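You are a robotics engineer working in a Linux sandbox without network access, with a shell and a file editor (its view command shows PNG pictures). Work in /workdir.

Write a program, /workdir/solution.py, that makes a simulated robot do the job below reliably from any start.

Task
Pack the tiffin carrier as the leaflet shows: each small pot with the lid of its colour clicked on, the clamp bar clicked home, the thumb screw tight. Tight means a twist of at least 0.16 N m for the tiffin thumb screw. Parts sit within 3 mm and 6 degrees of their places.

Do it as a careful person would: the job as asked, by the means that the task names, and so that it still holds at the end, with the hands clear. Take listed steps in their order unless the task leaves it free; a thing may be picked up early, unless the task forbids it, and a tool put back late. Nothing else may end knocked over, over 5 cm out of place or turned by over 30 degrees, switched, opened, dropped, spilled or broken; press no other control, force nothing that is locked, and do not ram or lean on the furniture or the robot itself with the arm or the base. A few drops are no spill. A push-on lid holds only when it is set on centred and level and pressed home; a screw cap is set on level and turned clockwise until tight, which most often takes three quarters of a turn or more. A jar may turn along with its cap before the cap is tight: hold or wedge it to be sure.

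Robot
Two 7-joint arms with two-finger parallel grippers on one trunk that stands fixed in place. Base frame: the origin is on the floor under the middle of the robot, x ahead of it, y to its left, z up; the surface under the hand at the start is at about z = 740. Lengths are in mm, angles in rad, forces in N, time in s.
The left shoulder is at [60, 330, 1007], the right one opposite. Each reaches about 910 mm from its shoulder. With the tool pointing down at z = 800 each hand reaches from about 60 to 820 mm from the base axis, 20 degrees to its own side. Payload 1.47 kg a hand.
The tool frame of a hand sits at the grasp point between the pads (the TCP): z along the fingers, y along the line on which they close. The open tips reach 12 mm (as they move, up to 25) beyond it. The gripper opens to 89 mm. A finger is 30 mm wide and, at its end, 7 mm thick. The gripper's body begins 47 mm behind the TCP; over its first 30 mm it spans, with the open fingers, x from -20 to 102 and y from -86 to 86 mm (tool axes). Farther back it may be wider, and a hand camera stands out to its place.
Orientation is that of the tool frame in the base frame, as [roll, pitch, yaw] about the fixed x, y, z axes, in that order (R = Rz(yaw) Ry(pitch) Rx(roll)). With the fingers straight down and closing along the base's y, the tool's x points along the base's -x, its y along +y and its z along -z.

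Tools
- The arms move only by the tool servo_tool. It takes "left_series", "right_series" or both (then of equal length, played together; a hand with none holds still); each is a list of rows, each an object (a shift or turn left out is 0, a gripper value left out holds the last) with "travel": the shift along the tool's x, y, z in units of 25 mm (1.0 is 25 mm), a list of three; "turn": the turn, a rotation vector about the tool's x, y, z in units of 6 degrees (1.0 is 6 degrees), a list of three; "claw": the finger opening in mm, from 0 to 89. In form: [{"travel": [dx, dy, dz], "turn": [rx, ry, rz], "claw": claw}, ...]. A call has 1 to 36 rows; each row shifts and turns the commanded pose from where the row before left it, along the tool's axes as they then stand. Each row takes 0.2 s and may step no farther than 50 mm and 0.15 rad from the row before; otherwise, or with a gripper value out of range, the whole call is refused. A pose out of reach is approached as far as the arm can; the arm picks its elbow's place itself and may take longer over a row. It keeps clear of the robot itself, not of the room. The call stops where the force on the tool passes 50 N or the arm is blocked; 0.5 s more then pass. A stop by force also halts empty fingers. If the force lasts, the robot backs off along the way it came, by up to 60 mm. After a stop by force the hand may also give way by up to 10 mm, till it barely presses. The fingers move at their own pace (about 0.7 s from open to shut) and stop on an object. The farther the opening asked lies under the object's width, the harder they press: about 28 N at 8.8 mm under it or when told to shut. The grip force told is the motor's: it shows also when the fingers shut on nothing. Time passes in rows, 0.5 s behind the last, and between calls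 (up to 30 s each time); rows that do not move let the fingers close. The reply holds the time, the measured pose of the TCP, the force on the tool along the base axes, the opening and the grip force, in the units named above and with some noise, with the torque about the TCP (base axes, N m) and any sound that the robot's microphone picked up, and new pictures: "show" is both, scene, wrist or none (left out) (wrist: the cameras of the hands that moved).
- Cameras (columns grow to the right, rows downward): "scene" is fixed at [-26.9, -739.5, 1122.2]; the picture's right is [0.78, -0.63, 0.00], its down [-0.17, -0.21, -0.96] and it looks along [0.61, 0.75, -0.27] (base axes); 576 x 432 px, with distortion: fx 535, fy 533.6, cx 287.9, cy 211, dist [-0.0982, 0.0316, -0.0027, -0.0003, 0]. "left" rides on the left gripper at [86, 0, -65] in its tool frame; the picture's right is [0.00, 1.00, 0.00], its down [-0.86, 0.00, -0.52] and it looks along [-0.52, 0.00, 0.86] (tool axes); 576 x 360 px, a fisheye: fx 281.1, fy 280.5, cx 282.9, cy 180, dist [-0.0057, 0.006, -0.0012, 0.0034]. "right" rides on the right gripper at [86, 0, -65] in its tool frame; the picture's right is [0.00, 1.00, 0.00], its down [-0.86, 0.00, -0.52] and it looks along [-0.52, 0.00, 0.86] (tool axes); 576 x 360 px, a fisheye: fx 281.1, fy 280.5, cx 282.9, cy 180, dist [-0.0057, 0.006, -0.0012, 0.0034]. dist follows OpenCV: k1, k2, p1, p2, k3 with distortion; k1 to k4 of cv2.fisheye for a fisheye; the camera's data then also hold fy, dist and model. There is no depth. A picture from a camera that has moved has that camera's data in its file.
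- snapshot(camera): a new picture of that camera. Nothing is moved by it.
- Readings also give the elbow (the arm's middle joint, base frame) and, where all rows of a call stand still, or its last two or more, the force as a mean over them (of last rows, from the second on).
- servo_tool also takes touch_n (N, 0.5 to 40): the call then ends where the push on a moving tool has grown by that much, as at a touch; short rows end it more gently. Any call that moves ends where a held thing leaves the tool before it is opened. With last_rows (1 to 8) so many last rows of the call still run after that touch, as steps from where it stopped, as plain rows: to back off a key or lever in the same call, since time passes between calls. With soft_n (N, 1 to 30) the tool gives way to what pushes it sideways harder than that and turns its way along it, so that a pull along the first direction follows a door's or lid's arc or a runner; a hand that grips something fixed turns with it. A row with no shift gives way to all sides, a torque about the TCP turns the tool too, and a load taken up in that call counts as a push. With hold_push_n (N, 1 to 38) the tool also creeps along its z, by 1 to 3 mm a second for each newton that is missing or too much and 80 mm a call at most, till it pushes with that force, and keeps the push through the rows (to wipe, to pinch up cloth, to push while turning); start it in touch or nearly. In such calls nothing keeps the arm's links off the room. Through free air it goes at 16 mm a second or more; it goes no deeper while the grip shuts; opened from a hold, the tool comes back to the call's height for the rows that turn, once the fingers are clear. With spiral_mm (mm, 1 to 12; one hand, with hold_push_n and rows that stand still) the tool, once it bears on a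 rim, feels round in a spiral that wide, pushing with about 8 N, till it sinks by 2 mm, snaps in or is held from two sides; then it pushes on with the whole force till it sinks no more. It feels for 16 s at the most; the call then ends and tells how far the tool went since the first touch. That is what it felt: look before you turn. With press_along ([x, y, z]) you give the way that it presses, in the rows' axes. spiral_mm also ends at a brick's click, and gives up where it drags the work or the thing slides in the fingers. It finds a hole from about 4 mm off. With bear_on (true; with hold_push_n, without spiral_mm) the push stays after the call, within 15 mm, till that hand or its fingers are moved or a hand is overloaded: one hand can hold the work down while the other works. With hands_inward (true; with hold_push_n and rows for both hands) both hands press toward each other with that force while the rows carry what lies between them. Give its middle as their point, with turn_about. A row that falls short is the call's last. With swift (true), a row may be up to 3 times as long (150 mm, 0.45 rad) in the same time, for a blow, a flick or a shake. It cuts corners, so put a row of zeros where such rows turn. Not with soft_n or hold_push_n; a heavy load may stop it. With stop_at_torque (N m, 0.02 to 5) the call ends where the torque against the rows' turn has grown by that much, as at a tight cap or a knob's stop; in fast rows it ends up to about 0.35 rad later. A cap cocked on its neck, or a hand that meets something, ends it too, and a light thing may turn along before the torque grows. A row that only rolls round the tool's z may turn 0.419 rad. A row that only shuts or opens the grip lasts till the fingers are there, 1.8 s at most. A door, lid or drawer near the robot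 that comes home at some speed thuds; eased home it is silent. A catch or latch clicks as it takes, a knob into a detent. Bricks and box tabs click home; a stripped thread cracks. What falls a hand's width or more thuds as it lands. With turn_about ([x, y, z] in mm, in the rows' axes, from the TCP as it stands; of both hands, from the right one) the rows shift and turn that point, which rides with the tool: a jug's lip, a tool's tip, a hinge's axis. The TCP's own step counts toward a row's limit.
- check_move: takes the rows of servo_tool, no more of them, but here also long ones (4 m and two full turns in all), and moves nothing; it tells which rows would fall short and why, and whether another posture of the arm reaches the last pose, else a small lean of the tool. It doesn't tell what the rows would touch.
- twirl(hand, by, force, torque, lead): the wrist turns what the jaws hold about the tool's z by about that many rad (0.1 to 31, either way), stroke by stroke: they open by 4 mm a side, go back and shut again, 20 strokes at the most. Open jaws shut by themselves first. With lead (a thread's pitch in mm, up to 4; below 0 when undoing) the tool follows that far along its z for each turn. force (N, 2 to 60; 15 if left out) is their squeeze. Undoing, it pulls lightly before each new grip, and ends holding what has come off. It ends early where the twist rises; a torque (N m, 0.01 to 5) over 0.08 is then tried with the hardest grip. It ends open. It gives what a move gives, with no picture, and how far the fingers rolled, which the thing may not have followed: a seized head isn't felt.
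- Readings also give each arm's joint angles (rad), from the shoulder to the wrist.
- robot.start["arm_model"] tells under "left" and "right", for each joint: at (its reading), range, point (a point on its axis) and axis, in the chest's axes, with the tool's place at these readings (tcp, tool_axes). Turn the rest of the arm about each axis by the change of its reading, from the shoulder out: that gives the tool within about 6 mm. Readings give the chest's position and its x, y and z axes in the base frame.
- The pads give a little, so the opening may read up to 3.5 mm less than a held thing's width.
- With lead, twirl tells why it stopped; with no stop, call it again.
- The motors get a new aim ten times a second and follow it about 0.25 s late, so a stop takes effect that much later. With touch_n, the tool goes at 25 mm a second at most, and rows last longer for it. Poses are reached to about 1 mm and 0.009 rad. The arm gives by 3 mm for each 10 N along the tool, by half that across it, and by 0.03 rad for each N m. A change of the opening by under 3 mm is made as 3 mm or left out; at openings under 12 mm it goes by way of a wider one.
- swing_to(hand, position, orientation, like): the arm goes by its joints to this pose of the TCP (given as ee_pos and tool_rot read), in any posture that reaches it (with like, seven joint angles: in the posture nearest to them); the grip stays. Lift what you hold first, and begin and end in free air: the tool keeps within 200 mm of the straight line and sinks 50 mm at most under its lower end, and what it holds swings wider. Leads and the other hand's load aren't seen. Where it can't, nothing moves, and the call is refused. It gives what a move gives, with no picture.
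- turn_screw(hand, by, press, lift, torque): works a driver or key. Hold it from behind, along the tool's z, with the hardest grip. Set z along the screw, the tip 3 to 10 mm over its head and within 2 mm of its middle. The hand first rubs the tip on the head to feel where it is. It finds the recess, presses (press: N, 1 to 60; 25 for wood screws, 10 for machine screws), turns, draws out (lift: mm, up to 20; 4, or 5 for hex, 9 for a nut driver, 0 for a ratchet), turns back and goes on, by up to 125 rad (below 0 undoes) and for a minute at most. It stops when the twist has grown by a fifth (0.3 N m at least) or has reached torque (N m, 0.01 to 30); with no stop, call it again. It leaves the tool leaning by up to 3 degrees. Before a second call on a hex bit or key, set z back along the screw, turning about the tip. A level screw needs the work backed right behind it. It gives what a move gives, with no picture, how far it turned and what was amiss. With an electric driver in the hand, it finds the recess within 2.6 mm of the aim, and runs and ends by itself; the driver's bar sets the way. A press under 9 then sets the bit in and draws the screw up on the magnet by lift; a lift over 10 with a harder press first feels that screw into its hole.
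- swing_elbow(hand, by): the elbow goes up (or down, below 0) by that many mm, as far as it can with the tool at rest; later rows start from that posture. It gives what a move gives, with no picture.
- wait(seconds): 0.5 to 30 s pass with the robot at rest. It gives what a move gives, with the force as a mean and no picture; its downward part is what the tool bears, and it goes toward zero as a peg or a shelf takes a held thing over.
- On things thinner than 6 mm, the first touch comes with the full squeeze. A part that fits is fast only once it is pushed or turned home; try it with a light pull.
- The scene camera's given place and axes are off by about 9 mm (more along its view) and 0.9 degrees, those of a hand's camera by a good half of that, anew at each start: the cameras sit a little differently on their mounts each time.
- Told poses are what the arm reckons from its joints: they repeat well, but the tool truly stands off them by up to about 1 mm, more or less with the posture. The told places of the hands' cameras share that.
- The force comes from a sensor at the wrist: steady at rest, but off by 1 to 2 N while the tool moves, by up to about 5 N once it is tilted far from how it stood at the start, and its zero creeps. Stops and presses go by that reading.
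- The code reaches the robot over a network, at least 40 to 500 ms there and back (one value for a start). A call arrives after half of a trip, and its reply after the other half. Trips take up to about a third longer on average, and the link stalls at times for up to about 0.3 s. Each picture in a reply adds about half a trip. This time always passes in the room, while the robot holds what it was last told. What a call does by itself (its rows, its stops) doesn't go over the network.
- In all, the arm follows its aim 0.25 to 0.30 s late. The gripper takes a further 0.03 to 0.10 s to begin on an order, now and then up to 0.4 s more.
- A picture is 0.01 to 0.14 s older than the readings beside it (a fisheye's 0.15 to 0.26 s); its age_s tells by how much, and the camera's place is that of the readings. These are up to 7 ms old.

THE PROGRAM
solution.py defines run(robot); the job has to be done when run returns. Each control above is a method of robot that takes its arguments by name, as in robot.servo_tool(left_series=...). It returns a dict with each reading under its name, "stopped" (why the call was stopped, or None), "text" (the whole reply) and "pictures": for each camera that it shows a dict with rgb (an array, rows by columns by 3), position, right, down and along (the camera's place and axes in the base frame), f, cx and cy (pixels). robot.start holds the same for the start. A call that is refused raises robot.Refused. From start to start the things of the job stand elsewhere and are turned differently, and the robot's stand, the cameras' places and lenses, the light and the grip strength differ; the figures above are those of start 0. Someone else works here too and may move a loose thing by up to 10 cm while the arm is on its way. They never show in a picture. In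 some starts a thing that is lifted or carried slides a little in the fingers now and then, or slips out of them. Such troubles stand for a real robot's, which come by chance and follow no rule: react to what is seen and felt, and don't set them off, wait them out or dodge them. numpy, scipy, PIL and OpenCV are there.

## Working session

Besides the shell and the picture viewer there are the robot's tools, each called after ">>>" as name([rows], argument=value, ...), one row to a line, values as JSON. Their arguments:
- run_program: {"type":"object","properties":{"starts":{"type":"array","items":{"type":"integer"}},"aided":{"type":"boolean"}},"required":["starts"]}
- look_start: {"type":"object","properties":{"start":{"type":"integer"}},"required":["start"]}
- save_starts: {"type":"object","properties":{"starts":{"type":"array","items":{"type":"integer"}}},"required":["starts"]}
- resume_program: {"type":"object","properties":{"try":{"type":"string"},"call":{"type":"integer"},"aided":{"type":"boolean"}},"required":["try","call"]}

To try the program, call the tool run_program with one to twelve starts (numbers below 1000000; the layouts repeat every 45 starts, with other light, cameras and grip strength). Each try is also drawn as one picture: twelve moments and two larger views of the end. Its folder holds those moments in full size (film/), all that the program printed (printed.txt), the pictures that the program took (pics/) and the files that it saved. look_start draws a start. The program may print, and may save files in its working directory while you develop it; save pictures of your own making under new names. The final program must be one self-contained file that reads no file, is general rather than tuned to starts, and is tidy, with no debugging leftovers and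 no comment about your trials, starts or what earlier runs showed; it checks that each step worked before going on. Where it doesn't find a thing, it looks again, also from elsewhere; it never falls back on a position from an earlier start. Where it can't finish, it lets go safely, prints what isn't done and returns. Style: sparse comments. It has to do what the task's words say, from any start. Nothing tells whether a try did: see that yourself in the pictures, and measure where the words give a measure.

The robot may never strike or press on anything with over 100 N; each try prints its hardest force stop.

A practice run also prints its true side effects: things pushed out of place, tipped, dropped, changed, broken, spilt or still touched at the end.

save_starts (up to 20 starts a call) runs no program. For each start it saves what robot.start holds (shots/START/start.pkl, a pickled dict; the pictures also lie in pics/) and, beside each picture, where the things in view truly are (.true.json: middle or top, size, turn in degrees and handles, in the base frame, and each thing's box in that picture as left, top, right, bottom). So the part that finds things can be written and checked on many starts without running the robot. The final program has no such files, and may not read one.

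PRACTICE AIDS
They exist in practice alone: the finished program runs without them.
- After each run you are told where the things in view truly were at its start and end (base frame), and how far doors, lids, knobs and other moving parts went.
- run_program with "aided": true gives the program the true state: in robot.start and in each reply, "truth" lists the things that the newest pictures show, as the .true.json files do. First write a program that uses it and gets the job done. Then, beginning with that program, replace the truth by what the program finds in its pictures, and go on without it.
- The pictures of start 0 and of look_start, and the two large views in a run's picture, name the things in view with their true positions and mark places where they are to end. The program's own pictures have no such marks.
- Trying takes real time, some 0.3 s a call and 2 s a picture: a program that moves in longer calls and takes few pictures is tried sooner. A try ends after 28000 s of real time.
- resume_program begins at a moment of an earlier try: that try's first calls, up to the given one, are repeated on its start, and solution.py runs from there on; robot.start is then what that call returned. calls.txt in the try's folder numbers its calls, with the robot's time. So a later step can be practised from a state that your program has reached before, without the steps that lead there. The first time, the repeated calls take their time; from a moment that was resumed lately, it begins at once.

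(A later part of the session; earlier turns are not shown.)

```bash
cd /workdir && cat src/d_view.py src/e_shapes.py src/f_maps.py
```

```text
# ---------------------------------------------------------------- pictures

CAMERA_AT = np.array([86.3, 0.0, -64.2])
CAMERA_AXES = np.array([[0, 1, 0], [-0.856, 0, -0.517], [-0.517, 0, 0.856]]).T
OPPONENT = np.array([[0.58, 0.58, 0.58], [1.4, -1.4, 0], [0.8, 0.8, -1.6]], np.float32).T
# Tints are log(R/G), log(G/B), balanced on the board's wood. Colours: least and most hue, least saturation.
WOOD = np.array([0.19, 0.2])
COLOURS = {'red': (-45, 25, 0.2), 'orange': (48, 65.5, 0.55), 'yellow': (66, 100, 0.42), 'green': (105, 180, 0.24)}


def sample(image, pixels):
    flat = np.asarray(pixels, np.float32).reshape(pixels.shape[0], -1, 2)
    values = cv2.remap(image, flat[..., 0], flat[..., 1], cv2.INTER_LINEAR, borderValue=0)
    return values.reshape(pixels.shape[:-1] + image.shape[2:])


class View:
    """A hand camera's picture; its place follows from the tool's pose and the arm's mount estimate."""

    def __init__(self, picture, arm):
        self.arm, self.p, self.width = arm, arm.p, arm.width
        self.rgb = cv2.GaussianBlur(picture['rgb'].astype(np.float32), (0, 0), 0.6)
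        self.colour = self.rgb @ OPPONENT
        self.tint, self.paints = -np.diff(np.log(self.rgb + 8), axis=2), {}
        told = np.array([picture[k] for k in ('right', 'down', 'along')]).T
        self.told_axes = Rotation.from_matrix(told).as_matrix()
        self.R = Rotation.from_matrix(told @ CAMERA_AXES.T).as_matrix()
        self.focal = np.array([picture['f'], picture.get('fy', picture['f'])])
        self.middle = np.array([picture['cx'], picture['cy']])
        self.dist = np.r_[np.array(picture['dist'], float)[:4][::-1], 1.0]
        self.clear = self.clear_pixels()

    @property
    def eye(self):
        return self.p + self.R @ (CAMERA_AT + self.arm.mount[3:6])

    @property
    def axes(self):
        return self.told_axes @ turn(self.arm.mount[:3])

    def project(self, points):
        d = (np.asarray(points, float) - self.eye) @ self.axes
        r = np.hypot(d[..., 0], d[..., 1]) + 1e-9
        angle = np.arctan2(r, d[..., 2])
        stretch = angle * np.polyval(self.dist, np.minimum(angle, 1.3) ** 2) / r * (1 + self.arm.mount[6])
        return d[..., :2] * stretch[..., None] * self.focal + self.middle

    def read(self, layer, points):
        """The layer's values at these points, and how well each point is seen."""
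        pixels = self.project(points)
        weight = (sample(self.clear, pixels) > 0.99) * np.clip((620 - norm(points - self.eye, axis=-1)) / 250, 0, 1)
        return sample(layer, pixels), weight.astype(np.float32)

    def painted(self, colour):
        if colour not in self.paints:
            least, most, saturation = COLOURS[colour]
            u, v = np.moveaxis(self.tint - self.arm.wood + WOOD, 2, 0)
            hue = np.degrees(np.arctan2(v, u))
            share = (hue > least) * (hue < most) * np.clip((np.hypot(u, v) - saturation) / 0.12 + 0.5, 0, 1)
            self.paints[colour] = share.astype(np.float32)
        return self.paints[colour]

    def blank(self, mask, points):
        points = points[(points - self.eye) @ self.axes[:, 2] > 0.1 * norm(points - self.eye, axis=1)]
        if len(points) > 2:
            cv2.fillConvexPoly(mask, cv2.convexHull(self.project(points).astype(np.int32)), 0)

    def without(self, points):
        """This view with the body that spans these points masked out."""
        view = copy.copy(self)
        view.clear = self.clear.copy()
        self.blank(view.clear, points)
        return view

    def clear_pixels(self):
        """Where the picture shows the room rather than the fingers or the lens's dark corners."""
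        rows, columns = self.rgb.shape[:2]
        clear = np.zeros((rows, columns), np.uint8)
        cv2.circle(clear, tuple(self.middle.astype(int).tolist()), 280, 1, -1)
        clear[[0, 1, -2, -1]] = clear[:, [0, 1, -2, -1]] = 0
        half, tip = self.width / 2, tip_depth(self.width)
        margin = 1.0 if self.arm.mount.any() else 5.0
        for side in (-1, 1):
            pad = [(x * (15 + margin), side * (half + y), tip + z) for x in (-1, 1)
                   for y, z in ((-margin, margin), (7 + margin, margin), (-margin, -40), (12 + margin, -40))]
            link = [(x * (16 + margin), side * y, z) for x in (-1, 1)
                    for y, z in ((half, tip - 38), (half + 32, tip - 38), (half + 40, tip - 52), (0, -55), (50, -75))]
            for part in (pad, link):
                self.blank(clear, self.p + np.array(part) @ self.R.T)
        return clear.astype(np.float32)

    def seek(self, points, tangents, kind, reach):
        """The edge nearest to each point of a curve: its pixel, the curve's normal and the edge's strength."""
        pixels = self.project(points)
        along = self.project(points + tangents * 0.1) - pixels
        along /= norm(along, axis=1, keepdims=True) + 1e-9
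        normal = along[:, ::-1] * [1, -1]
        zoom = np.ones(len(points))
        if kind == 'ridge':
            zoom = np.clip(0.8 * self.focal[0] / norm(points - self.eye, axis=1), 1, 2.5)
        offsets = np.arange(-reach - 2, reach + 2.1, 0.5)
        grid = pixels[:, None] + (normal * zoom[:, None])[:, None] * offsets[:, None]
        profile = sum(sample(self.colour, grid + along[:, None] * k) for k in (-1, 0, 1)) / 3
        if kind == 'ridge':
            light = profile[..., 0]
            response = light[:, 4:-4] - 0.7 * np.maximum(light[:, :-8], light[:, 8:]) \
                - 0.3 * np.minimum(light[:, :-8], light[:, 8:])
        else:
            change = profile[:, 5:-3] - profile[:, 3:-5]
            response = norm(change * ([0.3, 1, 1] if kind == 'hue' else [1, 1, 1]), axis=2)
        offsets = offsets[4:-4]
        peaks = (response[:, 1:-1] >= response[:, :-2]) & (response[:, 1:-1] > response[:, 2:])
        merit = response[:, 1:-1] * peaks * np.exp(-0.7 * (offsets[1:-1] / reach) ** 2)
        best, row = merit.argmax(1) + 1, np.arange(len(points))
        low, top, high = (response[row, best + k] for k in (-1, 0, 1))
        shift = offsets[best] + 0.25 * np.clip((high - low) / np.maximum(2 * top - low - high, 1e-6), -1, 1)
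        found = pixels + normal * (shift * zoom)[:, None]
        seen = sample(self.clear, np.stack([pixels, found], 1)).min(1) > 0.99
        strength = np.where(merit.max(1) > 0, np.clip(top / 12, 0, 1), 0)
        return found[seen], normal[seen], strength[seen], seen


# ---------------------------------------------------------------- outlines
# A shape gives its visible curves (points, tangents, kind of edge) for an eye in the thing's own frame.

def arc(radius, z, kind, middle=0.0, half=np.pi, spacing=2.5):
    angles = middle + np.linspace(-half, half, int(max(6, 2 * half * radius / spacing)), endpoint=False)
    cos, sin = np.cos(angles), np.sin(angles)
    return np.c_[radius * cos, radius * sin, np.full(len(cos), z)], np.c_[-sin, cos, 0 * cos], kind


def line(a, b, kind='step', spacing=2.5):
    a, b = np.array(a, float), np.array(b, float)
    s = np.linspace(0.1, 0.9, int(max(2, norm(b - a) / spacing)))[:, None]
    return a + (b - a) * s, np.tile(unit(b - a), (len(s), 1)), kind


def drum(eye, radius, bottom, top, kind, crease=False):
    """The silhouette of a cylinder."""
    towards, half = bearing(eye), np.arccos(min(1, radius / max(norm(eye[:2]), 1e-6)))
    spacing = min(2.5, radius / 10)
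    curves = [arc(radius, z, kind, towards + np.pi, np.pi - half, spacing) for z, faces in
              ((top, eye[2] > top), (bottom, eye[2] < bottom)) if faces]
    if half > 0.1:
        curves += [arc(radius, z, kind, towards, half, spacing) for z, faces in
                   ((top, eye[2] > top), (bottom, eye[2] < bottom)) if crease or not faces]
        curves += [line(at(radius * heading(towards + a), bottom), at(radius * heading(towards + a), top), kind, spacing)
                   for a in (-half, half)]
    return curves


def residuals(marks, R, p):
    return np.concatenate([((view.project(p + points @ R.T) - found) * normal).sum(1) * weight
                           for view, points, found, normal, weight in marks])


def adjust(misfit, x, scale, stiffness):
    """One robust least-squares step from x, each unknown drawn to zero by its stiffness."""
    error = misfit(x)
    J = np.stack([(misfit(x + 0.05 * nudge) - error) / 0.05 for nudge in np.eye(len(x))], 1)
    step = np.zeros(len(x))
    for _ in range(12):
        weighted = J.T / (1 + ((error + J @ step) / scale) ** 2)
        step = -np.linalg.solve(weighted @ J + stiffness * np.eye(len(x)), weighted @ error + stiffness * x)
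    return x + step


class Fit:
    """A shape's pose, fitted to the edges in some views. It may shift along x, y, z and turn about them: a, b, c."""

    def __init__(self, views, shape, p, R=None, free='xy', reaches=(8, 4, 2.5, 2), axes=np.eye(3)):
        self.p, self.R, self.axes = np.array(p, float), np.eye(3) if R is None else R, axes
        self.score, self.count, self.marks = 0.0, 0, []
        index = ['xyzabc'.index(letter) for letter in free]
        for reach in reaches:
            self.marks = self.gather(views, shape, reach)
            self.count = sum(len(mark[1]) for mark in self.marks)
            if self.count < 12:
                self.score = 0.0
                return
            x = adjust(lambda x: residuals(self.marks, *self.moved(index, x)), np.zeros(len(index)), reach / 4, 0.02)
            self.R, self.p = self.moved(index, x)
            weight = np.concatenate([mark[4] for mark in self.marks])
            self.score = np.mean(weight * (np.abs(residuals(self.marks, self.R, self.p)) < 0.9 * weight))

    def doubted(self):
        """Marks the fit down, so that one with fewer freedoms wins where it does about as well."""
        self.score -= 0.06
        return self

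    def moved(self, index, x):
        change = np.zeros(6)
        change[index] = x
        return turn(self.axes @ change[3:] / 50) @ self.R, self.p + self.axes @ change[:3]

    def gather(self, views, shape, reach):
        marks = []
        for view in views:
            curves, own = shape(self.R.T @ (view.eye - self.p)), []
            for kind in sorted({curve[2] for curve in curves}):
                points, tangents = (np.vstack([curve[k] for curve in curves if curve[2] == kind]) for k in (0, 1))
                found, normal, weight, seen = view.seek(self.p + points @ self.R.T, tangents @ self.R.T, kind, reach)
                own.append((points[seen], found, normal, weight))
            marks.append((view, *map(np.concatenate, zip(*own))))
        return [mark for mark in marks if len(mark[1])]


def tin_rim(eye):
    return [arc(TIN_RADIUS, TIN_HEIGHT, 'ridge')]


def tin_lugs(eye):
    curves = []
    for end in (-1, 1):
        slope = -end * unit(eye - [end * 65, 0, LUG_TOP])[[0, 2]]
        start = 60.5 + (TIN_HEIGHT - LUG_TOP + 1) * max(0, slope[0] / abs(slope[1]))
        if start < 67:
            curves += [line([end * start, y, LUG_TOP], [end * 71, y, LUG_TOP], 'ridge', 0.7) for y in (-10.8, 10.8)]
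    return curves


def tin_shape(eye):
    return tin_rim(eye) + tin_lugs(eye)


def frame_shape(level=0.0):
    """The frame's outline above this height; the uprights stand on its x axis."""
    def shape(eye):
        curves = [] if level else [arc(58, BASE_HEIGHT, 'step')]
        for end in (-1, 1):
            corners = np.array([[end * x, y, 0] for x in (61.3, 64.3) for y in (-7.5, 7.5)])
            angles = [wrap(bearing(corner - eye) - bearing(corners.mean(0) - eye)) for corner in corners]
            for corner in corners[[np.argmin(angles), np.argmax(angles)]]:
                curves.append(line(at(corner, level + 5), at(corner, 198), 'step', 2.5 if not level else 1.5))
            curves.append(line([end * 62.8, -4.5, FRAME_HEIGHT], [end * 62.8, 4.5, FRAME_HEIGHT], 'ridge', 0.7))
        return curves
    return shape


def pot_shape(eye):
    return drum(eye, 16.8, 0.3, 24, 'hue') + [arc(16.2, 24, 'ridge', bearing(eye), 1.3, 1.2)]


def pot_rim(eye):
    return [arc(16.2, 24, 'ridge', spacing=1.2)]


def cap_shape(eye):
    return drum(eye, 19.6, 0.8, 11.6, 'hue')


def laddoo_shape(eye):
    middle = np.array([0, 0, 15.3])
    distance = norm(eye - middle)
    points, tangents, kind = arc(16.8 * np.sqrt(1 - (16.8 / distance) ** 2), 16.8 ** 2 / distance, 'hue', spacing=1.5)
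    R = align(UP, unit(eye - middle))
    return [(middle + points @ R.T, tangents @ R.T, kind)]


def lid_shape(eye):
    return [arc(58.6, 7.2, 'step')] + drum(eye, 11.2, 10.5, 25.3, 'step')


def bar_shape(eye):
    curves = [arc(5.1, 16, 'step', spacing=1), arc(11, 16, 'step', bearing(eye) + np.pi, 1.2, 1)]
    for end in (-1, 1):
        curves += [line([end * x, -y, 12], [end * x, y, 12], spacing=1) for x, y in ((68.5, 11.8), (65.4, 8.6), (60.3, 8.6))]
        for side in (-1, 1):
            curves += [line([end * a, side * y, 12], [end * b, side * y, 12], spacing=1.5)
                       for a, b, y in ((12, 57, 8.6), (56, 68.5, 11.8))]
    return curves


def screw_shape(eye):
    """Origin in the middle of the head, z away from the shank."""
    curves = screw_head(eye)
    for points, tangents, kind in drum(eye, 3.9, -30.5, -12, 'hue'):
        through = points + (eye - points) * ((-7 - points[:, 2]) / (eye[2] - points[:, 2] + 1e-6))[:, None]
        seen = (points[:, 2] < -12.5) & ((eye[2] < -7) | (norm(through[:, :2], axis=1) > 16))
        if seen.any():
            curves.append((points[seen], tangents[seen], kind))
    return curves


def screw_head(eye):
    return drum(eye, 14.8, -7, 7, 'hue')


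def board_shape(eye):
    corners = [np.r_[BOARD_HALF * signs, 0] for signs in ((1, 1), (1, -1), (-1, -1), (-1, 1))]
    return [line(a, b, 'hue', 8) for a, b in zip(corners, corners[1:] + corners[:1])]


# ---------------------------------------------------------------- maps of where a thing may lie

CELL = 2.0


def ground(middle, half):
    x, y = (m + np.arange(-h, h + 1, CELL) for m, h in zip(middle[:2], np.broadcast_to(half, 2)))
    return np.stack(np.broadcast_arrays(x[:, None], y[None], middle[2]), -1)


def correlate(image, kernel):
    return cv2.filter2D(image.astype(np.float32), -1, kernel.astype(np.float32), borderType=cv2.BORDER_CONSTANT)


def edge_maps(views, points, curves, yaws=(0.0,)):
    """How well the edges, seen from above, follow a flat outline laid at each point, for each yaw."""
    outline, tangents = (np.vstack([curve[k] for curve in curves]) for k in (0, 1))
    layers = 0
    for view in views:
        image, weight = view.read(view.colour, points + UP * outline[:, 2].mean())
        weight = cv2.erode(weight, np.ones((3, 3)))
        along_x, along_y = np.gradient(image, axis=(0, 1))
        edge = ((along_x + 1j * along_y) ** 2).sum(-1)
        edge *= weight / (np.abs(edge) + 60)
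        layers = layers + np.dstack([edge.real, edge.imag, weight])
    layers = cv2.GaussianBlur(layers, (0, 0), 1.0)
    size, maps = int(norm(outline[:, :2], axis=1).max() / CELL) + 1, []
    for yaw in yaws:
        cells = np.round((outline @ spin(yaw).T)[:, :2] / CELL).astype(int) + size
        angle = 2 * (bearing(tangents.T) + yaw)
        kernel = np.zeros((2 * size + 1, 2 * size + 1, 3))
        np.add.at(kernel, tuple(cells.T), np.c_[-np.cos(angle), -np.sin(angle), np.ones(len(angle))] / len(angle))
        real, imaginary, weight = (correlate(layers[..., k], kernel[..., k]) for k in range(3))
        maps.append((real + imaginary) / (weight + 0.3))
    return np.array(maps)


def colour_map(views, points, colour, radius, levels):
    """How much of a stack of discs at each point has this colour."""
    disc = norm(ground(np.zeros(3), 20), axis=-1) <= radius
    votes = weights = 0
    for view in views:
        layer = view.painted(colour)
        for level in levels:
            image, weight = view.read(layer, points + UP * level)
            votes, weights = votes + image * weight, weights + weight
    return correlate(votes, disc) / (correlate(weights, disc) + 0.2 * disc.sum() * len(levels))


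def peaks(score, points, apart, count, least):
    score = score.copy()
    for _ in range(count):
        best = np.unravel_index(score.argmax(), score.shape)
        if score[best] < least:
            return
        yield best
        score[norm(points - points[best], axis=-1) < apart] = 0


def average(views, layers, points):
    """The weighted mean over the views of a layer along the last axis but one of the points."""
    values, weights = zip(*(view.read(layer, points) for view, layer in zip(views, layers)))
    return (np.array(values) * weights).sum((0, -1)) / (np.sum(weights, (0, -1)) + 1e-3)


def ridges(views, points, across):
    """How much brighter each row of points is than what lies beside it."""
    light = [view.colour[..., 0] for view in views]
    on, left, right = (average(views, light, points + k * across) for k in (0, -1, 1))
    return (on - (left + right) / 2) / (np.median(on) + 10)
```

```bash
cd /workdir && cat src/g_things.py src/h_scene.py
```

```text
# ---------------------------------------------------------------- things

YAWS = rad(np.arange(0, 360, 10))
Grasp = namedtuple('Grasp', 'p R opening direct cost')


class Thing:
    """A loose part. Its origin is the middle of its underside; depth is how far the finger tips go below its top."""
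    free, loose, gripped, slid = 'xy', 'xyzab', 'xy', 'xyzb'
    offset, rest, round = 0.0, 0.0, True

    def __init__(self, name, colour=None):
        self.name, self.colour = name, colour
        self.p, self.R = None, np.eye(3)

    def take(self, fit):
        self.p, self.R = fit.p, fit.R

    def blocks(self):
        """Upright cylinders (x, y, top, radius) that hold it."""
        return [(*self.p[:2], self.p[2] + self.height + self.radius * norm(self.R[:2, 2]), self.radius)]

    def hull(self):
        return np.vstack([arc(self.radius + 2, z, 'step', spacing=self.radius / 4)[0] for z in (-1, self.height + 1)])

    def rests(self):
        """The ways it can be set down."""
        return [spin(yaw) for yaw in YAWS[::3]]

    def cue(self, views, points):
        return colour_map(views, points, self.colour, self.radius - 2, (2, self.height - 2))

    def share(self, views, colour, points):
        return average(views, [view.painted(colour) for view in views], points.reshape(1, -1, 3))[0]

    def likeness(self, views, fit):
        inside = fit.p + arc(0.75 * self.radius, self.height / 2, 'step')[0] @ fit.R.T
        return min(1.0, 3 * self.share(views, self.colour, inside))

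    def fit(self, views, p, R=None, free=None, reaches=(8, 4, 2.5, 2)):
        return Fit(views, self.shape, p, R, free or self.free, reaches)

    def guesses(self, views, p, inside):
        """Fits for each way it may rest there: on the board, on the table, or tipped over the board's edge."""
        fits = [self.fit(views, at(p, BOARD))] if inside > -12 else []
        if inside < 20 - self.radius:
            fits.append(self.fit(views, at(p, TABLE)))
        if -self.radius - 10 < inside < 15:
            fits.append(self.fit(views, at(p, BOARD - 4), free=self.loose).doubted())
        return fits

    def grasp(self, point, R, offset, depth, direct=True, cost=0.0, opening=None):
        opening = opening or self.width + 12
        return Grasp(point - R @ [offset, 0, tip_depth(self.width) - depth], R, opening, direct, cost)

    def grasps(self):
        top, tilt = self.p + self.R[:, 2] * self.height, align(UP, self.R[:, 2])
        for yaw in YAWS:
            yield self.grasp(top, tilt @ down(yaw), self.offset, self.depth)
            for lean in rad([-30, -15, 15, 30]):
                yield self.grasp(top, tilt @ down(yaw) @ turn([0, lean, 0]), -7 * np.sign(lean), self.depth - 2, False, 8 * abs(lean))


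class Pot(Thing):
    radius, height, shape = 17.0, 24.0, staticmethod(pot_shape)
    width, squeeze, opening, depth = 34.0, 29.0, 39.0, 9.5


class Cap(Thing):
    radius, height, shape = 20.0, 11.6, staticmethod(cap_shape)
    width, squeeze, opening, depth = 39.5, 33.0, 44.0, 9.0


class Laddoo(Thing):
    radius, height, shape, loose, slid = 17.0, 32.0, staticmethod(laddoo_shape), 'xyz', 'xyz'
    width, squeeze, opening, depth = 32.3, 30.3, 36.0, 19.5

    def cue(self, views, points):
        return colour_map(views, points, self.colour, 14, (15,))


class Lid(Thing):
    radius, height, shape, slid = 59.0, 26.0, staticmethod(lid_shape), 'xzb'
    width, squeeze, opening, depth = 24.0, 0.0, 35.0, 13.5

    def blocks(self):
        return [(*self.p[:2], self.p[2] + 12 + 59 * norm(self.R[:2, 2]), 59), (*self.p[:2], self.p[2] + 26, 12)]

    def cue(self, views, points):
        return edge_maps(views, points, [arc(58.6, 7.2, 'step')])[0]

    def likeness(self, views, fit):
        rings = np.array([fit.p + arc(r, z, 'step', spacing=r / 3)[0][:16] @ fit.R.T for r, z in ((6, 25), (45, 9))])
        knob, plate = average(views, [view.colour[..., 0] for view in views], rings)
        return float(np.clip(2.5 * (1 - knob / (plate + 1)), 0, 1))


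class Frame(Thing):
    radius, height, free, shape = 60.0, FRAME_HEIGHT, 'xyc', staticmethod(frame_shape())

    def cue(self, views, points):
        return edge_maps(views, points, [arc(58, BASE_HEIGHT, 'step')])[0]


class Tin(Thing):
    radius, height, free, shape, gripped, slid = 59.0, TIN_HEIGHT, 'xyc', staticmethod(tin_shape), 'c', 'xzbc'
    width, squeeze, opening, depth, round = 5.7, 0.0, 16.0, 16.0, False

    def blocks(self):
        return super().blocks() + [(*(self.p + self.R @ [end * 63, 0, 41]), 14) for end in (-1, 1)]

    def hull(self):
        return np.vstack([super().hull(), [(x, y, z) for x in (-73, 73) for y in (-13, 13) for z in (25, 40)]])

    def cue(self, views, points):
        return np.maximum(*(weight * edge_maps(views, points + UP * z, tin_rim(None))[0] for weight, z in ((1, 0), (0.8, 6))))

    def fit(self, views, p, R=None, free=None, reaches=(8, 4, 2.5, 2)):
        if R is not None:
            return super().fit(views, p, R, free, reaches)
        rim = Fit(views, tin_rim, p, None, free or 'xy', reaches)
        turns = np.array([(rim.R @ spin(yaw)).T for yaw in rad(np.arange(0, 180, 0.75))])
        lugs = np.array([(end * x, y, LUG_TOP) for end in (-1, 1) for x in range(63, 71) for y in (-10.8, 10.8)])
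        best = ridges(views, rim.p + lugs @ turns, 4 * turns[:, 1:2]).argmax()
        return super().fit(views, rim.p, turns[best].T, (free or 'xy') + 'c', (2.5, 2))

    def likeness(self, views, fit):
        inside = fit.p + ground(UP * 36, 24) @ fit.R.T
        red, yellow = (self.share(views, colour, inside) for colour in ('red', 'yellow'))
        if self.colour:
            return float(np.clip(3 * yellow if self.colour == 'yellow' else 3 * red - yellow, 0, 1))
        ways = np.array([fit.R @ heading(rad(angle)) for angle in (45, 135, 225, 315)])
        walls = fit.p + fit.R[:, 2] * 17 + ways[:, None] * np.arange(6, 45)[:, None]
        divided = np.clip(np.median(ridges(views, walls, 3.5 * np.roll(ways, 1, 0)[:, None])) / 0.06 - 0.3, 0, 1)
        return float(np.clip(1 - 3 * max(red, yellow), 0, 1) * (divided if 'divided' in self.name else 1 - divided))

    def grasps(self):
        """By the wall, about midway between the lugs."""
        for side in (-90, 90):
            for off in (0, -15, 15, -45, 45):
                angle = rad(side + off)
                rim = self.p + self.R @ at(TIN_WALL * heading(angle), TIN_HEIGHT)
                for way in (-1, 1):
                    R = self.R @ down(angle + way * np.pi / 2)
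                    yield self.grasp(rim, R, 0, self.depth, abs(off) < 20, abs(off) / 5, 20)


class Bar(Thing):
    radius, height, free, shape, gripped, slid = 69.0, 16.0, 'xyc', staticmethod(bar_shape), 'xyc', 'xyzbc'
    width, squeeze, depth, round = 21.9, 0.0, 13.0, False
    yaws = rad(np.arange(0, 180, 7.5))

    def blocks(self):
        return [(*(self.p + self.R @ [x, 0, 16]), 15) for x in np.linspace(-58, 58, 7)]

    def hull(self):
        return np.array([(x, y, z) for x in (-70, 0, 70) for y in (-14, 14) for z in (0, 16)], float)

    def cue(self, views, points):
        return edge_maps(views, points + UP * 6, bar_shape(UP * 300), self.yaws).max(0)

    def likeness(self, views, fit):
        return 1.0

    def guesses(self, views, p, inside):
        maps = edge_maps(views, ground(p + UP * 6, 80), bar_shape(UP * 300), self.yaws)
        R = spin(self.yaws[maps[:, 40, 40].argmax()])
        fits = [self.fit(views, at(p, z), R, reaches=(5, 3, 2)) for z in (BOARD + 10, BOARD, TABLE)]
        best = max(fits, key=lambda fit: fit.score)
        return fits + [self.fit(views, best.p, best.R, 'xyzabc', (4, 2.5, 2)).doubted()]

    def grasps(self):
        for yaw in (0, np.pi):
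            for lean in rad([0, -20, 20]):
                R = self.R @ down(yaw) @ turn([0, lean, 0])
                yield self.grasp(self.p + self.R[:, 2] * 16, R, 0, self.depth - 15 * abs(lean), not lean, 8 * abs(lean))


class Screw(Thing):
    """Its origin is the middle of its head, and its z points away from the shank."""
    radius, height, free, shape = 16.0, 15.0, 'xyc', staticmethod(screw_shape)
    squeeze, rest = 0.0, 14.8
    upended = property(lambda self: self.R[2, 2] < -0.9)
    width = property(lambda self: 8.0 if self.upended else 29.7)

    def blocks(self):
        return [(*(self.p - self.R[:, 2] * s + UP * r), r) for s, r in ((0, 16), (18, 6), (27, 6))]

    def hull(self):
        return np.vstack([arc(r, z, 'step')[0] for r, z in ((17, 8), (17, -8), (6, -32))])

    def rests(self):
        return [R @ turn([0, pitch, 0]) for R in super().rests() for pitch in (-np.pi / 2, np.pi / 2)]

    def cue(self, views, points):
        return colour_map(views, points, self.colour, 11, (8, 18))

    def likeness(self, views, fit):
        return min(1.0, 1.5 * self.share(views, self.colour, fit.p - fit.R[:, 2] * np.arange(0, 29, 2)[:, None]))

    def guesses(self, views, p, inside):
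        """Lying level, leaning on its tip, on its head or in its holder."""
        layers, fits = [view.painted(self.colour) for view in views], []
        for floor in [z for z, may in ((BOARD, inside > -12), (TABLE, inside < 10)) if may]:
            for height, slope in ((14.8, 0), (16.4, 0.445)):
                head = at(p, floor + height)
                ways = np.array([unit(heading(angle) + UP * slope) for angle in rad(np.arange(0, 360, 6))])
                shank = average(views, layers, head - ways[:, None] * np.arange(12, 30, 1.5)[:, None])
                fits += [self.fit(views, head, align(UP, ways[best])) for best in peaks(shank, ways, 0.7, 2, 0.05)]
            fits.append(self.fit(views, at(p, floor + 7), DOWN, 'xy'))
        fits.append(self.fit(views, at(p, BOARD + 29), None, 'xy').doubted())
        best = max(fits, key=lambda fit: fit.score * self.likeness(views, fit))
        loose = self.fit(views, best.p, best.R, 'xyzabc', (6, 3, 2)).doubted()
        return fits + [loose] if norm(loose.p - best.p) < 8 else fits

    def grasps(self):
        """By the head with the camera on the head's side, so that a level hand sets it upright."""
        axis = self.R[:, 2]
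        if abs(axis[2]) > 0.9:
            for yaw in YAWS:
                if self.upended:
                    yield self.grasp(self.p - 24 * axis, down(yaw) @ turn([0, rad(-35), 0]), -2, 4, False)
                else:
                    yield self.grasp(self.p, down(yaw), 0, 5)
            return
        for way in (-1, 1):
            for lean in rad([0, -25, -12, 15, 30, 45]):
                R = down(bearing(way * axis)) @ turn([0, lean, 0])
                direct = way < 0 and np.arccos(axis[2]) - lean < rad(97)
                yield self.grasp(self.p, R, 7 * way, 6, direct, 8 * abs(lean))


# ---------------------------------------------------------------- the scene

MOUNT_SPREAD = np.array([0.01, 0.01, 0.01, 5, 5, 5, 0.01])


def facing(views, p, radius, least=0.3):
    """The views that best show what lies around a place."""
    ring = p + arc(radius, 10, 'step', spacing=radius / 3)[0][None]
    weights = np.array([view.read(view.clear, ring)[1].mean() for view in views])
    return [views[k] for k in np.argsort(-weights)[:8] if weights[k] > least]


def sighting(view, thing, p, R):
    """A fit in one view alone that bears with a camera not yet calibrated."""
    points = ground(at(p, BOARD), thing.radius + 34)
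    cue = thing.cue([view], points) * (norm(points - at(p, BOARD), axis=-1) < 30)
    return thing.fit([view], points[np.unravel_index(cue.argmax(), cue.shape)], R, 'xy', (6, 3, 2))


def calibrate(arm, views, things, rough):
    """Adjusts the camera's mount till all its views agree on where the things are."""
    views = [view for view in views if view.arm is arm]
    for first in (rough, False, False):
        seen = []
        for thing in things:
            fits = [sighting(view, thing, thing.p, thing.R) if first else thing.fit([view], thing.p, thing.R, 'xy', (4, 2))
                    for view in facing(views, thing.p, thing.radius)]
            marks = [mark for fit in fits for mark in fit.marks
                     if fit.score > 0.45 and fit.count > 30 and (first or norm(fit.p - thing.p) < 6)]
            if len(marks) > 1:
                seen.append((thing, marks))
        if not seen:
            return

        def misfit(x):
            arm.mount = x[:7] * MOUNT_SPREAD
            return np.concatenate([residuals(marks, spin(d[2] / 100) @ thing.R * (1 + d[3] / 100 * (1 - UP)), thing.p + at(d, 0))
                                   for (thing, marks), d in zip(seen, x[7:].reshape(-1, 4))])

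        x = np.r_[arm.mount / MOUNT_SPREAD, np.zeros(4 * len(seen))]
        for scale in (4, 1.5) if first else (0.7,):
            x = adjust(misfit, x, scale, np.r_[np.ones(7), np.tile([1e-3, 1e-3, 0.1, 1], len(seen))])
        arm.mount = x[:7] * MOUNT_SPREAD
        for (thing, _), d in zip(seen, x[7:].reshape(-1, 4)):
            thing.p, thing.R = thing.p + at(d, 0), spin(d[2] / 100) @ thing.R


@lru_cache
def hand_points(opening):
    """Points on the hand's outline in the tool frame."""
    half, tip = opening / 2, tip_depth(opening)
    link = np.interp(opening, [0, 26, 45, 89], [56, 63, 72, 87])
    boxes = [(-15, 15, half, half + 7, tip - 40, tip), (-4, 4, half, half + 12, tip - 40, tip - 8),
             (-10, 10, half, half + 32, tip - 52, tip - 38), (-8, 8, 0, link, -68, -42), (-25, 25, 0, 52, -80, -47),
             (-36, 36, 0, 52, -140, -80), (-56, -35, 0, 17, -120, -80), (30, 110, 0, 17, -100, -62), (-38, 38, 0, 38, -190, -140)]
    points = []
    for k, box in enumerate(boxes):
        axes = [np.linspace(a, b, int((b - a) / (8 if k < 2 else 18)) + 2) for a, b in np.reshape(box, (3, 2))]
        points.append(np.stack(np.meshgrid(*axes), -1).reshape(-1, 3))
    return np.vstack(points + [part * [1, -1, 1] for part in points])


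class Scene:
    def __init__(self):
        self.frame, self.board = Frame('frame'), None
        self.tins = [Tin('rice tin'), Tin('dal tin', 'yellow'), Tin('egg curry tin', 'red'), Tin('divided tin')]
        self.pots = [Pot('pickle pot', 'red'), Pot('chutney pot', 'green')]
        self.caps = [Cap('pickle pot lid', 'red'), Cap('chutney pot lid', 'green')]
        self.laddoos = [Laddoo('first laddoo', 'orange'), Laddoo('second laddoo', 'orange')]
        self.lid, self.bar, self.screw = Lid('lid'), Bar('clamp bar'), Screw('thumb screw', 'yellow')
        self.loose = self.tins + self.pots + self.caps + self.laddoos + [self.lid, self.bar, self.screw]
        self.packed = []

    @property
    def top(self):
        """The uppermost round part of the carrier."""
        return ([self.frame] + [thing for thing in self.packed if isinstance(thing, (Tin, Lid))])[-1]

    @property
    def level(self):
        return self.top.p[2] + (TIN_HEIGHT if isinstance(self.top, Tin) else 7)

    def pack(self, thing):
        if thing in self.loose:
            self.loose.remove(thing)
            self.packed.append(thing)

    def find_frame(self, views):
        points, best = ground([500, 70, BOARD], (320, 500)), (0.5, None)
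        for peak in peaks(self.frame.cue(views, points), points, 80, 12, 0.12):
            for yaw in rad([-90, -102, -78]):
                fits = [sighting(view, self.frame, points[peak], spin(yaw)) for view in facing(views, points[peak], 58)]
                score = sum(fit.score * fit.count for fit in fits) / (sum(fit.count for fit in fits) + 60)
                if score > best[0]:
                    best = score, max(fits, key=lambda fit: fit.score * fit.count)
        if best[1]:
            self.frame.take(best[1])
        return best[1] is not None

    def measure_board(self, views):
        self.board = Fit(views, board_shape, self.frame.p + self.frame.R @ BOARD_MIDDLE, self.frame.R, 'xyc', (8, 4, 2))
        wood = self.board.p + ground(np.zeros(3), BOARD_HALF - 20)[::6, ::6] @ self.board.R.T
        for arm in {view.arm for view in views}:
            tints, weights = zip(*(view.read(view.tint, wood) for view in views if view.arm is arm))
            arm.wood = np.median(np.array(tints)[np.array(weights) > 0.3], 0)

    def inside(self, p):
        """How far within the board's edge a place lies."""
        return (BOARD_HALF - np.abs((p - self.board.p) @ self.board.R)[..., :2]).min(-1)

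    def blocks(self, but=(), fixtures=True):
        frame = self.frame
        blocks = [(*frame.p[:2], self.level + 20 * (self.top is self.lid), 60)]
        for end in (-1, 1):
            blocks += [(*(frame.p + frame.R @ [end * 63, 0, FRAME_HEIGHT]), 9),
                       (*at(frame.p + frame.R[:, 0] * end * 63, self.level), 15)]
        if fixtures:
            blocks += [(*(self.board.p + self.board.R @ [x, y, z]), radius) for x, y, z, radius in FIXTURES]
        for thing in self.loose:
            if thing.p is not None and thing not in but:
                blocks += thing.blocks()
        return np.array(blocks)

    def clearance(self, points, blocks):
        """How much room these points have. The wall beyond the tins and the leaflet behind the board count too."""
        out = np.hypot(points[:, :1] - blocks[:, 0], points[:, 1:2] - blocks[:, 1]) - blocks[:, 3]
        local = (points - self.board.p) @ self.board.R
        return min(np.maximum(out, points[:, 2:] - blocks[:, 2] + 3).min(),
                   np.maximum(-self.inside(points), points[:, 2] - BOARD + 7).min(), points[:, 2].min() - TABLE + 7,
                   (BOARD_HALF[1] + 42 + 0.55 * local[:, 2] - local[:, 1]).min(), (BOARD_HALF[0] + 155 + local[:, 0]).min())

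    def unpacked(self, view):
        """The view with the stack masked out."""
        levels = np.linspace(BOARD, self.level, 6)
        stack = np.vstack([at(self.frame.p, 0) + arc(60, z, 'step', spacing=15)[0] for z in levels])
        return view.without(stack) if self.packed else view

    def rate(self, thing, views, fits):
        for fit in fits:
            fit.score *= thing.likeness(views, fit)
        return fits

    def candidates(self, thing, views, middle, half, count):
        """Fits of a thing around a place, away from the things already known."""
        points = ground(at(middle, BOARD), np.add(half, thing.radius))
        points[self.inside(points) < 0, 2] = TABLE
        cue, fits = thing.cue(views, points) * (np.abs(points - middle)[..., :2] <= half).all(-1), []
        for x, y, _, radius in self.blocks([thing], False):
            cue[np.hypot(points[..., 0] - x, points[..., 1] - y) < radius + (25 if thing.radius > 50 else 4)] = 0
        for peak in peaks(cue, points, min(1.6 * thing.radius, 80), count, 0.15):
            seen = facing(views, points[peak], thing.radius)
            if seen:
                fits += self.rate(thing, seen, thing.guesses(seen, points[peak], float(self.inside(points[peak]))))
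        return fits

    def search(self, things, views, middle, half, least=0.38, count=6):
        """Looks for things afresh; the surest match of each size is settled first. Gives those not found."""
        missing = list(things)
        for kinds in ((Tin, Lid), (Pot, Cap, Laddoo, Screw), Bar):
            offers = [(fit, thing) for thing in things if isinstance(thing, kinds)
                      for fit in self.candidates(thing, views, middle, half, count)]
            for fit, thing in sorted(offers, key=lambda offer: -offer[0].score):
                taken = any(norm((other.p - fit.p)[:2]) < 0.7 * (other.radius + thing.radius)
                            for other in things if isinstance(other, kinds) and other not in missing)
                if thing in missing and fit.score > least and not taken:
                    thing.take(fit)
                    missing.remove(thing)
        return missing

    def still_there(self, thing, view):
        fit, = self.rate(thing, [view], [thing.fit([view], thing.p, thing.R)])
        return fit.score > 0.38 and norm(fit.p - thing.p) < 6

    def refine(self, thing, views):
        inside = float(self.inside(thing.p))
        fits = [thing.fit(views, thing.p, thing.R)]
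        if inside < 15 or isinstance(thing, Screw):
            fits += thing.guesses(views, at(thing.p, BOARD if inside > 0 else TABLE), inside)
        thing.take(max(self.rate(thing, views, fits), key=lambda fit: fit.score))

    def review(self, view, but):
        """Follows up the things that are no longer where they were."""
        for thing in self.loose:
            if thing is not but and thing.p is not None and facing([view], thing.p, thing.radius, 0.65):
                if not self.still_there(thing, view):
                    self.search([thing], [view], thing.p, 120, 0.55, 3)

    def follow_carrier(self, views):
        """Measures the carrier's top ring again; False if it has been moved."""
        top = self.top
        ring = [arc(*{Frame: (58, BASE_HEIGHT, 'step'), Tin: (TIN_RADIUS, TIN_HEIGHT, 'ridge'), Lid: (58.6, 7.2, 'step')}[type(top)])]
        fit = Fit(views, lambda eye: ring, top.p, None, 'xy', (5, 3, 2))
        if fit.count < 45 or fit.score > 0.4 and norm(fit.p - top.p) < 4:
            if fit.count > 80 and top is not self.frame:
                top.p = fit.p
            return True
        points = ground(top.p, 170)
        for peak in peaks(edge_maps(views, points, ring)[0], points, 30, 3, 0.25):
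            found = Fit(views, lambda eye: ring, points[peak])
            if found.score > max(0.55, fit.score + 0.15):
                shift = found.p - top.p
                for thing in [self.frame] + self.packed:
                    thing.p = thing.p + shift
                return norm(shift) < 4
        return True

    def measure_frame(self, views):
        shape = frame_shape(self.level - BOARD if self.packed else 0)
        fit = Fit(views, shape, self.frame.p, self.frame.R, 'xyc', (6, 3, 2))
        if fit.score > 0.45 and fit.count > 40 and norm((fit.p - self.top.p)[:2]) < 4:
            self.frame.take(fit)
```

```bash
cd /workdir && cat dev/mk.py dev/lg.sh dev/dbg.py dev/off.py dev/t1.py dev/show.py dev/det3.py; ls runs | tail -20
```

```text
import sys,glob,pickle,base64,py_compile
# usage: mk.py final | mk.py [last] [run step]
src=''.join(open(f).read() for f in sorted(glob.glob('/workdir/src/*.py')))
a=sys.argv[1:]
if a!=['final']:
    res=None
    if len(a)>1:
        st=pickle.load(open(glob.glob(f'/workdir/runs/{a[1]}*')[0]+'/states.pkl','rb'))[int(a[2])]
        res=base64.b64encode(pickle.dumps(st)).decode(); print('resume at call',st[1])
    src+=f'\nRESUME={res!r}\nLAST={a[0] if a else 99}\n'+open('/workdir/dev/dbg.py').read()
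open('/workdir/solution.py','w').write(src); py_compile.compile('/workdir/solution.py',doraise=True)
#!/bin/bash
# lg.sh RUN [from step] [to step] [c]
f=$(ls -d /workdir/runs/$1*)/log.txt
awk -v a=${2:-1} -v b=${3:-99} '/^STEP/{s=$2} s>=a&&s<=b' $f | { if [ -n "$4" ]; then grep -v '^  shot\|^      fit' | sed 's/stopped in row [0-9]* ([a-z]* hand): //; s/the force on the tool changed by as much as was asked.*/TOUCH/; s/ servo//'; else grep -v '^  shot\|^  c[0-9]\|^     \|^    take'; fi; } | tr -s ' ' | cut -c1-200


# ======== dev wrapper
import pickle, base64, time, traceback
np.set_printoptions(precision=1, suppress=True, linewidth=220)
SHOTS=[]; TRUTH={}; LOG=open('log.txt','w'); NCALL=[0]
def log(*a): print(*a,file=LOG); LOG.flush()
def both(*a): print(*a); log(*a)
_call=Arm.call
def call(self,control,**args):
    r=_call(self,control,**args); NCALL[0]+=1
    seen=set()
    for t in r.get('truth') or []:
        if t['name'] not in seen: TRUTH[t['name']]=[]
        seen.add(t['name']); TRUTH[t['name']].append(t)
    n=len(args.get(self.side+'_series',[]))
    extra=[l[:110] for l in r['text'].split('\n') if not l.startswith(('left_','right_','chest','clock','stopped','stops so','picture')) and 'joints allow' not in l and l.strip()]
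    log(f"  c{NCALL[0]} {self.side[0]} {control[:5]} n{n}",{k:v for k,v in args.items() if 'series' not in k and k!='hand'} or '','p',self.p,'yaw %.0f lean %.0f'%(np.degrees(wrap(yaw_of(self.R))),np.degrees(np.arccos(np.clip(-self.R[2,2],-1,1)))),'F',self.force,'w',self.width,self.reading('grasp_force'),'q7 %.1f'%self.q[6],(r['stopped'] or '')[:90],extra or '')
    if args.get('show'):
        pic=dict(r['pictures'][self.side])
        SHOTS.append(dict(tag=f'c{NCALL[0]}',side=self.side,pic=pic,p=self.p,R=self.R,w=self.width,truth=r.get('truth'),mount=self.mount.copy(),wood=self.wood))
        log('  shot',len(SHOTS)-1)
    return r
Arm.call=call
NAME={'lid':'tiffin lid','clamp bar':'tiffin clamp bar','thumb screw':'tiffin thumb screw','frame':'tiffin frame','first laddoo':'laddoo','second laddoo':'laddoo'}
def err(t,p=None,R=None):
    p=t.p if p is None else p; R=t.R if R is None else R
    if p is None: return 'MISSING'
    c=p+R[:,2]*{Screw:-12,Bar:8,Frame:104}.get(type(t),t.height/2)
    tilt=np.degrees(np.arccos(np.clip(R[2,2],-1,1)))
    ts=TRUTH.get(NAME.get(t.name,t.name))
    if not ts: return f'{p} tilt {tilt:.0f}'
    x=min(ts,key=lambda x:norm((x['centre']-c)[:2]))
    dy=wrap(np.degrees(bearing(R[:,0]))-x['yaw'],180) if isinstance(t,(Tin,Bar,Frame)) else 0
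    return f"{p} err {c-x['centre']} dyaw {dy:.1f} tilt {tilt:.0f}/{x['tilt']}"
def wrapm(cls,name,after):
    f=getattr(cls,name)
    def g(self,*a,**k):
        r=f(self,*a,**k); after(self,r,*a,**k); return r
    setattr(cls,name,g)
wrapm(Thing,'take',lambda s,r,fit:log('    take',s.name,err(s),'sc %.2f n %d'%(fit.score,fit.count)))
wrapm(Hold,'measure',lambda s,r,v:log('    hold',s.thing.name,s.p,'ax',np.degrees(s.R[:2,2]),err(s.thing,*s.pose)))
wrapm(Job,'choose_grasp',lambda s,g,arm,t,f:log('     grasp',t.name,g.p,'yaw %.0f lean %.0f'%(np.degrees(wrap(yaw_of(g.R))),np.degrees(np.arcsin(g.R[2,0]))),g.direct,'room %.1f'%s.scene.clearance(g.p+hand_points(g.opening)@g.R.T,s.scene.blocks([t]))))
wrapm(Scene,'still_there',lambda s,r,t,v:r or log('    NOT THERE',t.name,err(t)))
wrapm(Scene,'search',lambda s,r,ts,*a,**k:log('    search',[t.name for t in ts] if len(ts)<3 else 'all','missing',[t.name for t in r]))
wrapm(Scene,'follow_carrier',lambda s,r,v:log('    carrier',r,s.top.name,err(s.top)))
wrapm(Job,'nested',lambda s,r,t,*a:log('    nested',r,LASTFIT[0],err(t)))
wrapm(Job,'in_compartment',lambda s,r,t,sh,a:log('    compartment',r,t.p-s.compartment(a),err(t)))
LASTFIT=[None]
wrapm(Job,'lower',lambda s,r,p,*a:log('    lower',r,'want',p,'got',s.hold.pose[0]))
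for nm in ('hunt','set_aside'):
    def mk(nm,f):
        def g(self,*a): both('  !!',nm,*[getattr(x,'name','') for x in a]); return f(self,*a)
        return g
    setattr(Job,nm,mk(nm,getattr(Job,nm)))
_init=Trouble.__init__
Trouble.__init__=lambda s,*a:(both('  !! TROUBLE',NCALL[0],str(a[0])[:100]),_init(s,*a))[1]
def dump(job):
    b=job.scene.board
    if b is not None: b.marks=[]
    return dict(scene={k:v for k,v in job.scene.__dict__.items()},arms=[(a.mount,a.wood) for a in job.arms],arm=job.arm and job.arm.side)
def plain(job):
    s=job.scene; allt=[s.frame]+s.tins+s.pots+s.caps+s.laddoos+[s.lid,s.bar,s.screw]
    return dict(things={t.name:(t.p,t.R) for t in allt},packed=[t.name for t in s.packed],board=(s.board.p,s.board.R),arms=[(a.mount,a.wood) for a in job.arms],arm=job.arm and job.arm.side)
def restore(job,d):
    s=job.scene; allt={t.name:t for t in [s.frame]+s.loose}
    for n,(p,R) in d['things'].items(): allt[n].p,allt[n].R=p,R
    for n in d['packed']: s.pack(allt[n])
    s.board=Fit([],board_shape,*d['board'])
    for a,(m,w) in zip(job.arms,d['arms']): a.mount,a.wood=m,w
    job.arm={'left':job.left,'right':job.right,None:None}[d['arm']]
STATES={}
_steps=Job.steps
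def steps(job):
    out=[]; L=_steps(job); first=0
    if RESUME:
        first,c,d=pickle.loads(base64.b64decode(RESUME)); restore(job,d); NCALL[0]=c
    for k,(words,f,args) in enumerate(L):
        def g(*a,k=k,f=f,words=words):
            log('STEP',k,words); t=time.time()
            r=f(*a)
            STATES[k+1]=(k+1,NCALL[0],plain(job)); pickle.dump(STATES,open('states.pkl','wb'))
            if k==0:
                for a_ in job.arms: log('    mount',a_.mount*[573,573,573,10,10,10,1000]/10)
                for t_ in [job.scene.frame]+job.scene.loose: log('    found',t_.name,err(t_))
            log('DONE',k,'call',NCALL[0],'%.0fs'%(time.time()-t),err(a[0]) if a else '')
            return r
        if first<=k<LAST: out.append((words,g,args))
    return out
Job.steps=steps
_run=run
def run(robot):
    t=time.time()
    try: _run(robot)
    except Exception: both(traceback.format_exc()[-900:])
    both('steps done',max(STATES,default=0),'calls',NCALL[0],'shots',len(SHOTS),'%.0fs'%(time.time()-t))
    for s in SHOTS: s['pic']={k:v for k,v in s['pic'].items()}
    pickle.dump(SHOTS,open('shots.pkl','wb'))

_fit=Fit.__init__
def fit_init(self,views,shape,p,R=None,free='xy',reaches=(8,4,2.5,2),axes=np.eye(3)):
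    _fit(self,views,shape,p,R,free,reaches,axes)
    if 'zab' in free: LASTFIT[0]=(self.p,np.degrees(self.R[:2,2]),round(self.score,2))
    if axes is not None and not np.allclose(axes,np.eye(3)):
        log('      fit',free,reaches[0],'sc %.2f n %d'%(self.score,self.count),'dp',axes.T@(self.p-p),'dr',np.degrees(axes.T@rotvec(self.R@R.T)))
Fit.__init__=fit_init
import pickle,sys,types,glob,time
for f in sorted(glob.glob('src/*.py')):
    if f<'src/m': exec(open(f).read())
sys.path.insert(0,'dev'); from show import sheet
np.set_printoptions(precision=2,suppress=True,linewidth=200)
RUNS={int(p.split('start')[1]):p for p in glob.glob('runs/018_*')+glob.glob('runs/019_*')}
class FakeArm:
    def __init__(s,side): s.mount=np.zeros(7); s.wood=WOOD; s.side=side
def load(path):
    arms={s:FakeArm(s) for s in('left','right')}
    S=pickle.load(open(path+'/shots.pkl','rb')); V=[]; T={}
    for s in S:
        a=arms[s['side']]; a.p=s['p']; a.width=s['w']
        v=View(s['pic'],a); v.raw=s['pic']['rgb']; v.tag=s['tag']; v.truth=s.get('truth'); V.append(v)
        for t in s.get('truth') or []: T[(t['name'],tuple(t['centre']))]=t
    return V,list(T.values()),arms
def overlay(v,shape,R,p,k=3,marks=None,box=None):
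    cs=shape(R.T@(v.eye-p)); uv=np.vstack([v.project(p+c[0]@R.T) for c in cs])
    im=cv2.resize(v.raw,None,fx=k,fy=k,interpolation=cv2.INTER_CUBIC)
    for u in uv: cv2.circle(im,tuple(((u+.5)*k-.5).round().astype(int).tolist()),1,(0,255,255),-1)
    if box:
        c=((uv.min(0)+uv.max(0))/2*k).astype(int); im=np.pad(im,((box,box),(box,box),(0,0))); c=np.clip(c,0,[576*k,360*k])+box
        im=im[c[1]-box//2:c[1]+box//2,c[0]-box//2:c[0]+box//2]
    return im[::-1,::-1].copy()
import sys; sys.path.insert(0,'dev')
from off import *
import types
def views(run):
    S=pickle.load(open(glob.glob(f'runs/{run}*')[0]+'/shots.pkl','rb')); out=[]
    for s in S:
        arm=types.SimpleNamespace(p=s['p'],width=s['w'],mount=s['mount'],wood=s['wood'],side=s['side'])
        v=View(s['pic'],arm); v.truth={t['name']:t for t in s['truth'] or []}; v.tag=s['tag']; out.append(v)
    return out
if __name__=='__main__':
  for run,tag,name,z in (('020','c70','rice tin',758.3),('020','c96','dal tin',798.3),('020','c121','egg curry tin',838.3),('025',-1,'dal tin',798.3)):
    V=views(run); v=V[-1] if tag==-1 else [v for v in V if v.tag==tag][0]
    t=v.truth[name]
    f=Fit([v],tin_shape,[447,90,z],spin(rad(-91)),'xyzabc',(6,3,2,2))
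    print(name,t['centre'],t['tilt'],'fit',(f.p+f.R[:,2]*22).round(1),np.degrees(f.R[:2,2]).round(1),round(f.score,2),f.count)
import pickle,sys
from PIL import Image, ImageDraw
def sheet(ims,out,cols,sc=1.0,labels=None):
    ims=[Image.fromarray(i) if not isinstance(i,Image.Image) else i for i in ims]
    ims=[i.resize((int(i.width*sc),int(i.height*sc)),Image.LANCZOS) for i in ims]
    w=max(i.width for i in ims);h=max(i.height for i in ims)
    o=Image.new('RGB',(w*cols,h*((len(ims)+cols-1)//cols)))
    for k,i in enumerate(ims):
        o.paste(i,(w*(k%cols),h*(k//cols)))
        if labels: ImageDraw.Draw(o).text((w*(k%cols)+3,h*(k//cols)+3),str(labels[k]),fill=(255,255,0))
    o.save(out)
if __name__=='__main__':
    S=pickle.load(open(sys.argv[1],'rb')); idx=eval(sys.argv[4])
    sheet([S[i]['pic']['rgb'][::-1,::-1].copy() for i in idx],'dev/a.png',int(sys.argv[2]),float(sys.argv[3]),[f"{i} {S[i]['tag']}" for i in idx])
exec(open('dev/off.py').read())
NAME={'lid':'tiffin lid','clamp bar':'tiffin clamp bar','thumb screw':'tiffin thumb screw','frame':'tiffin frame','first laddoo':'laddoo','second laddoo':'laddoo'}
def report(t,T,verbose=True):
    if t.p is None: print('   MISSING',t.name); return
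    c=t.p+t.R[:,2]*{Screw:-12,Bar:8,Frame:104}.get(type(t),t.height/2)
    ts=[x for x in T if x['name']==NAME.get(t.name,t.name)]; x=min(ts,key=lambda x:norm((x['centre']-c)[:2]))
    e=c-x['centre']; tilt=np.degrees(np.arccos(np.clip(t.R[2,2],-1,1))); dy=wrap(np.degrees(bearing(t.R[:,0]))-x['yaw'],180) if isinstance(t,(Tin,Bar,Frame)) else 0
    bad=norm(e[:2])>2.1 or abs(e[2])>2.2 or abs(dy)>1.5 or (abs(tilt-x['tilt'])>3 and not isinstance(t,Laddoo))
    if verbose or bad: print('  ','!' if bad else ' ',t.name,e.round(1),'yaw %.1f tilt %.0f/%.0f sc %.2f'%(dy,tilt,x['tilt'],0),'moved' if len(ts)>1+('laddoo' in t.name) else '')
if __name__=='__main__':
  for st in eval(sys.argv[1]):
    V,T,arms=load(RUNS[st]); t0=time.time(); S=Scene()
    assert S.find_frame(V[:6]); t1=time.time()
    for a in arms.values(): calibrate(a,V,[S.frame],True)
    m0={k:a.mount*[57.3,57.3,57.3,1,1,1,100] for k,a in arms.items()}
    S.measure_board(V); t2=time.time()
    S.search(S.loose,V,S.board.p,(260,560)); t3=time.time()
    flat=[S.frame]+[t for t in S.loose if t.p is not None and t.p[2]==BOARD and S.inside(t.p)>5]
    for a in arms.values(): calibrate(a,V,flat,False)
    t4=time.time()
    print(st,'board',S.board.p-S.frame.p,'%.2f'%S.board.score,np.diff([t0,t1,t2,t3,t4]))
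    for k,a in arms.items(): print('  ',k,m0[k],a.mount*[57.3,57.3,57.3,1,1,1,100],a.wood)
    for t in [S.frame]+S.loose: report(t,T,len(sys.argv)>2)
    pickle.dump({k:(a.mount,a.wood) for k,a in arms.items()},open(f'dev/cal_{st}.pkl','wb'))
019_start10
019_start12
019_start13
019_start14
019_start15
019_start18
019_start19
019_start2
019_start4
019_start6
019_start8
020_start1
021_start1
022_start1
023_start1
024_start1
025_start1
026_start0
026_start1
027_start1
```

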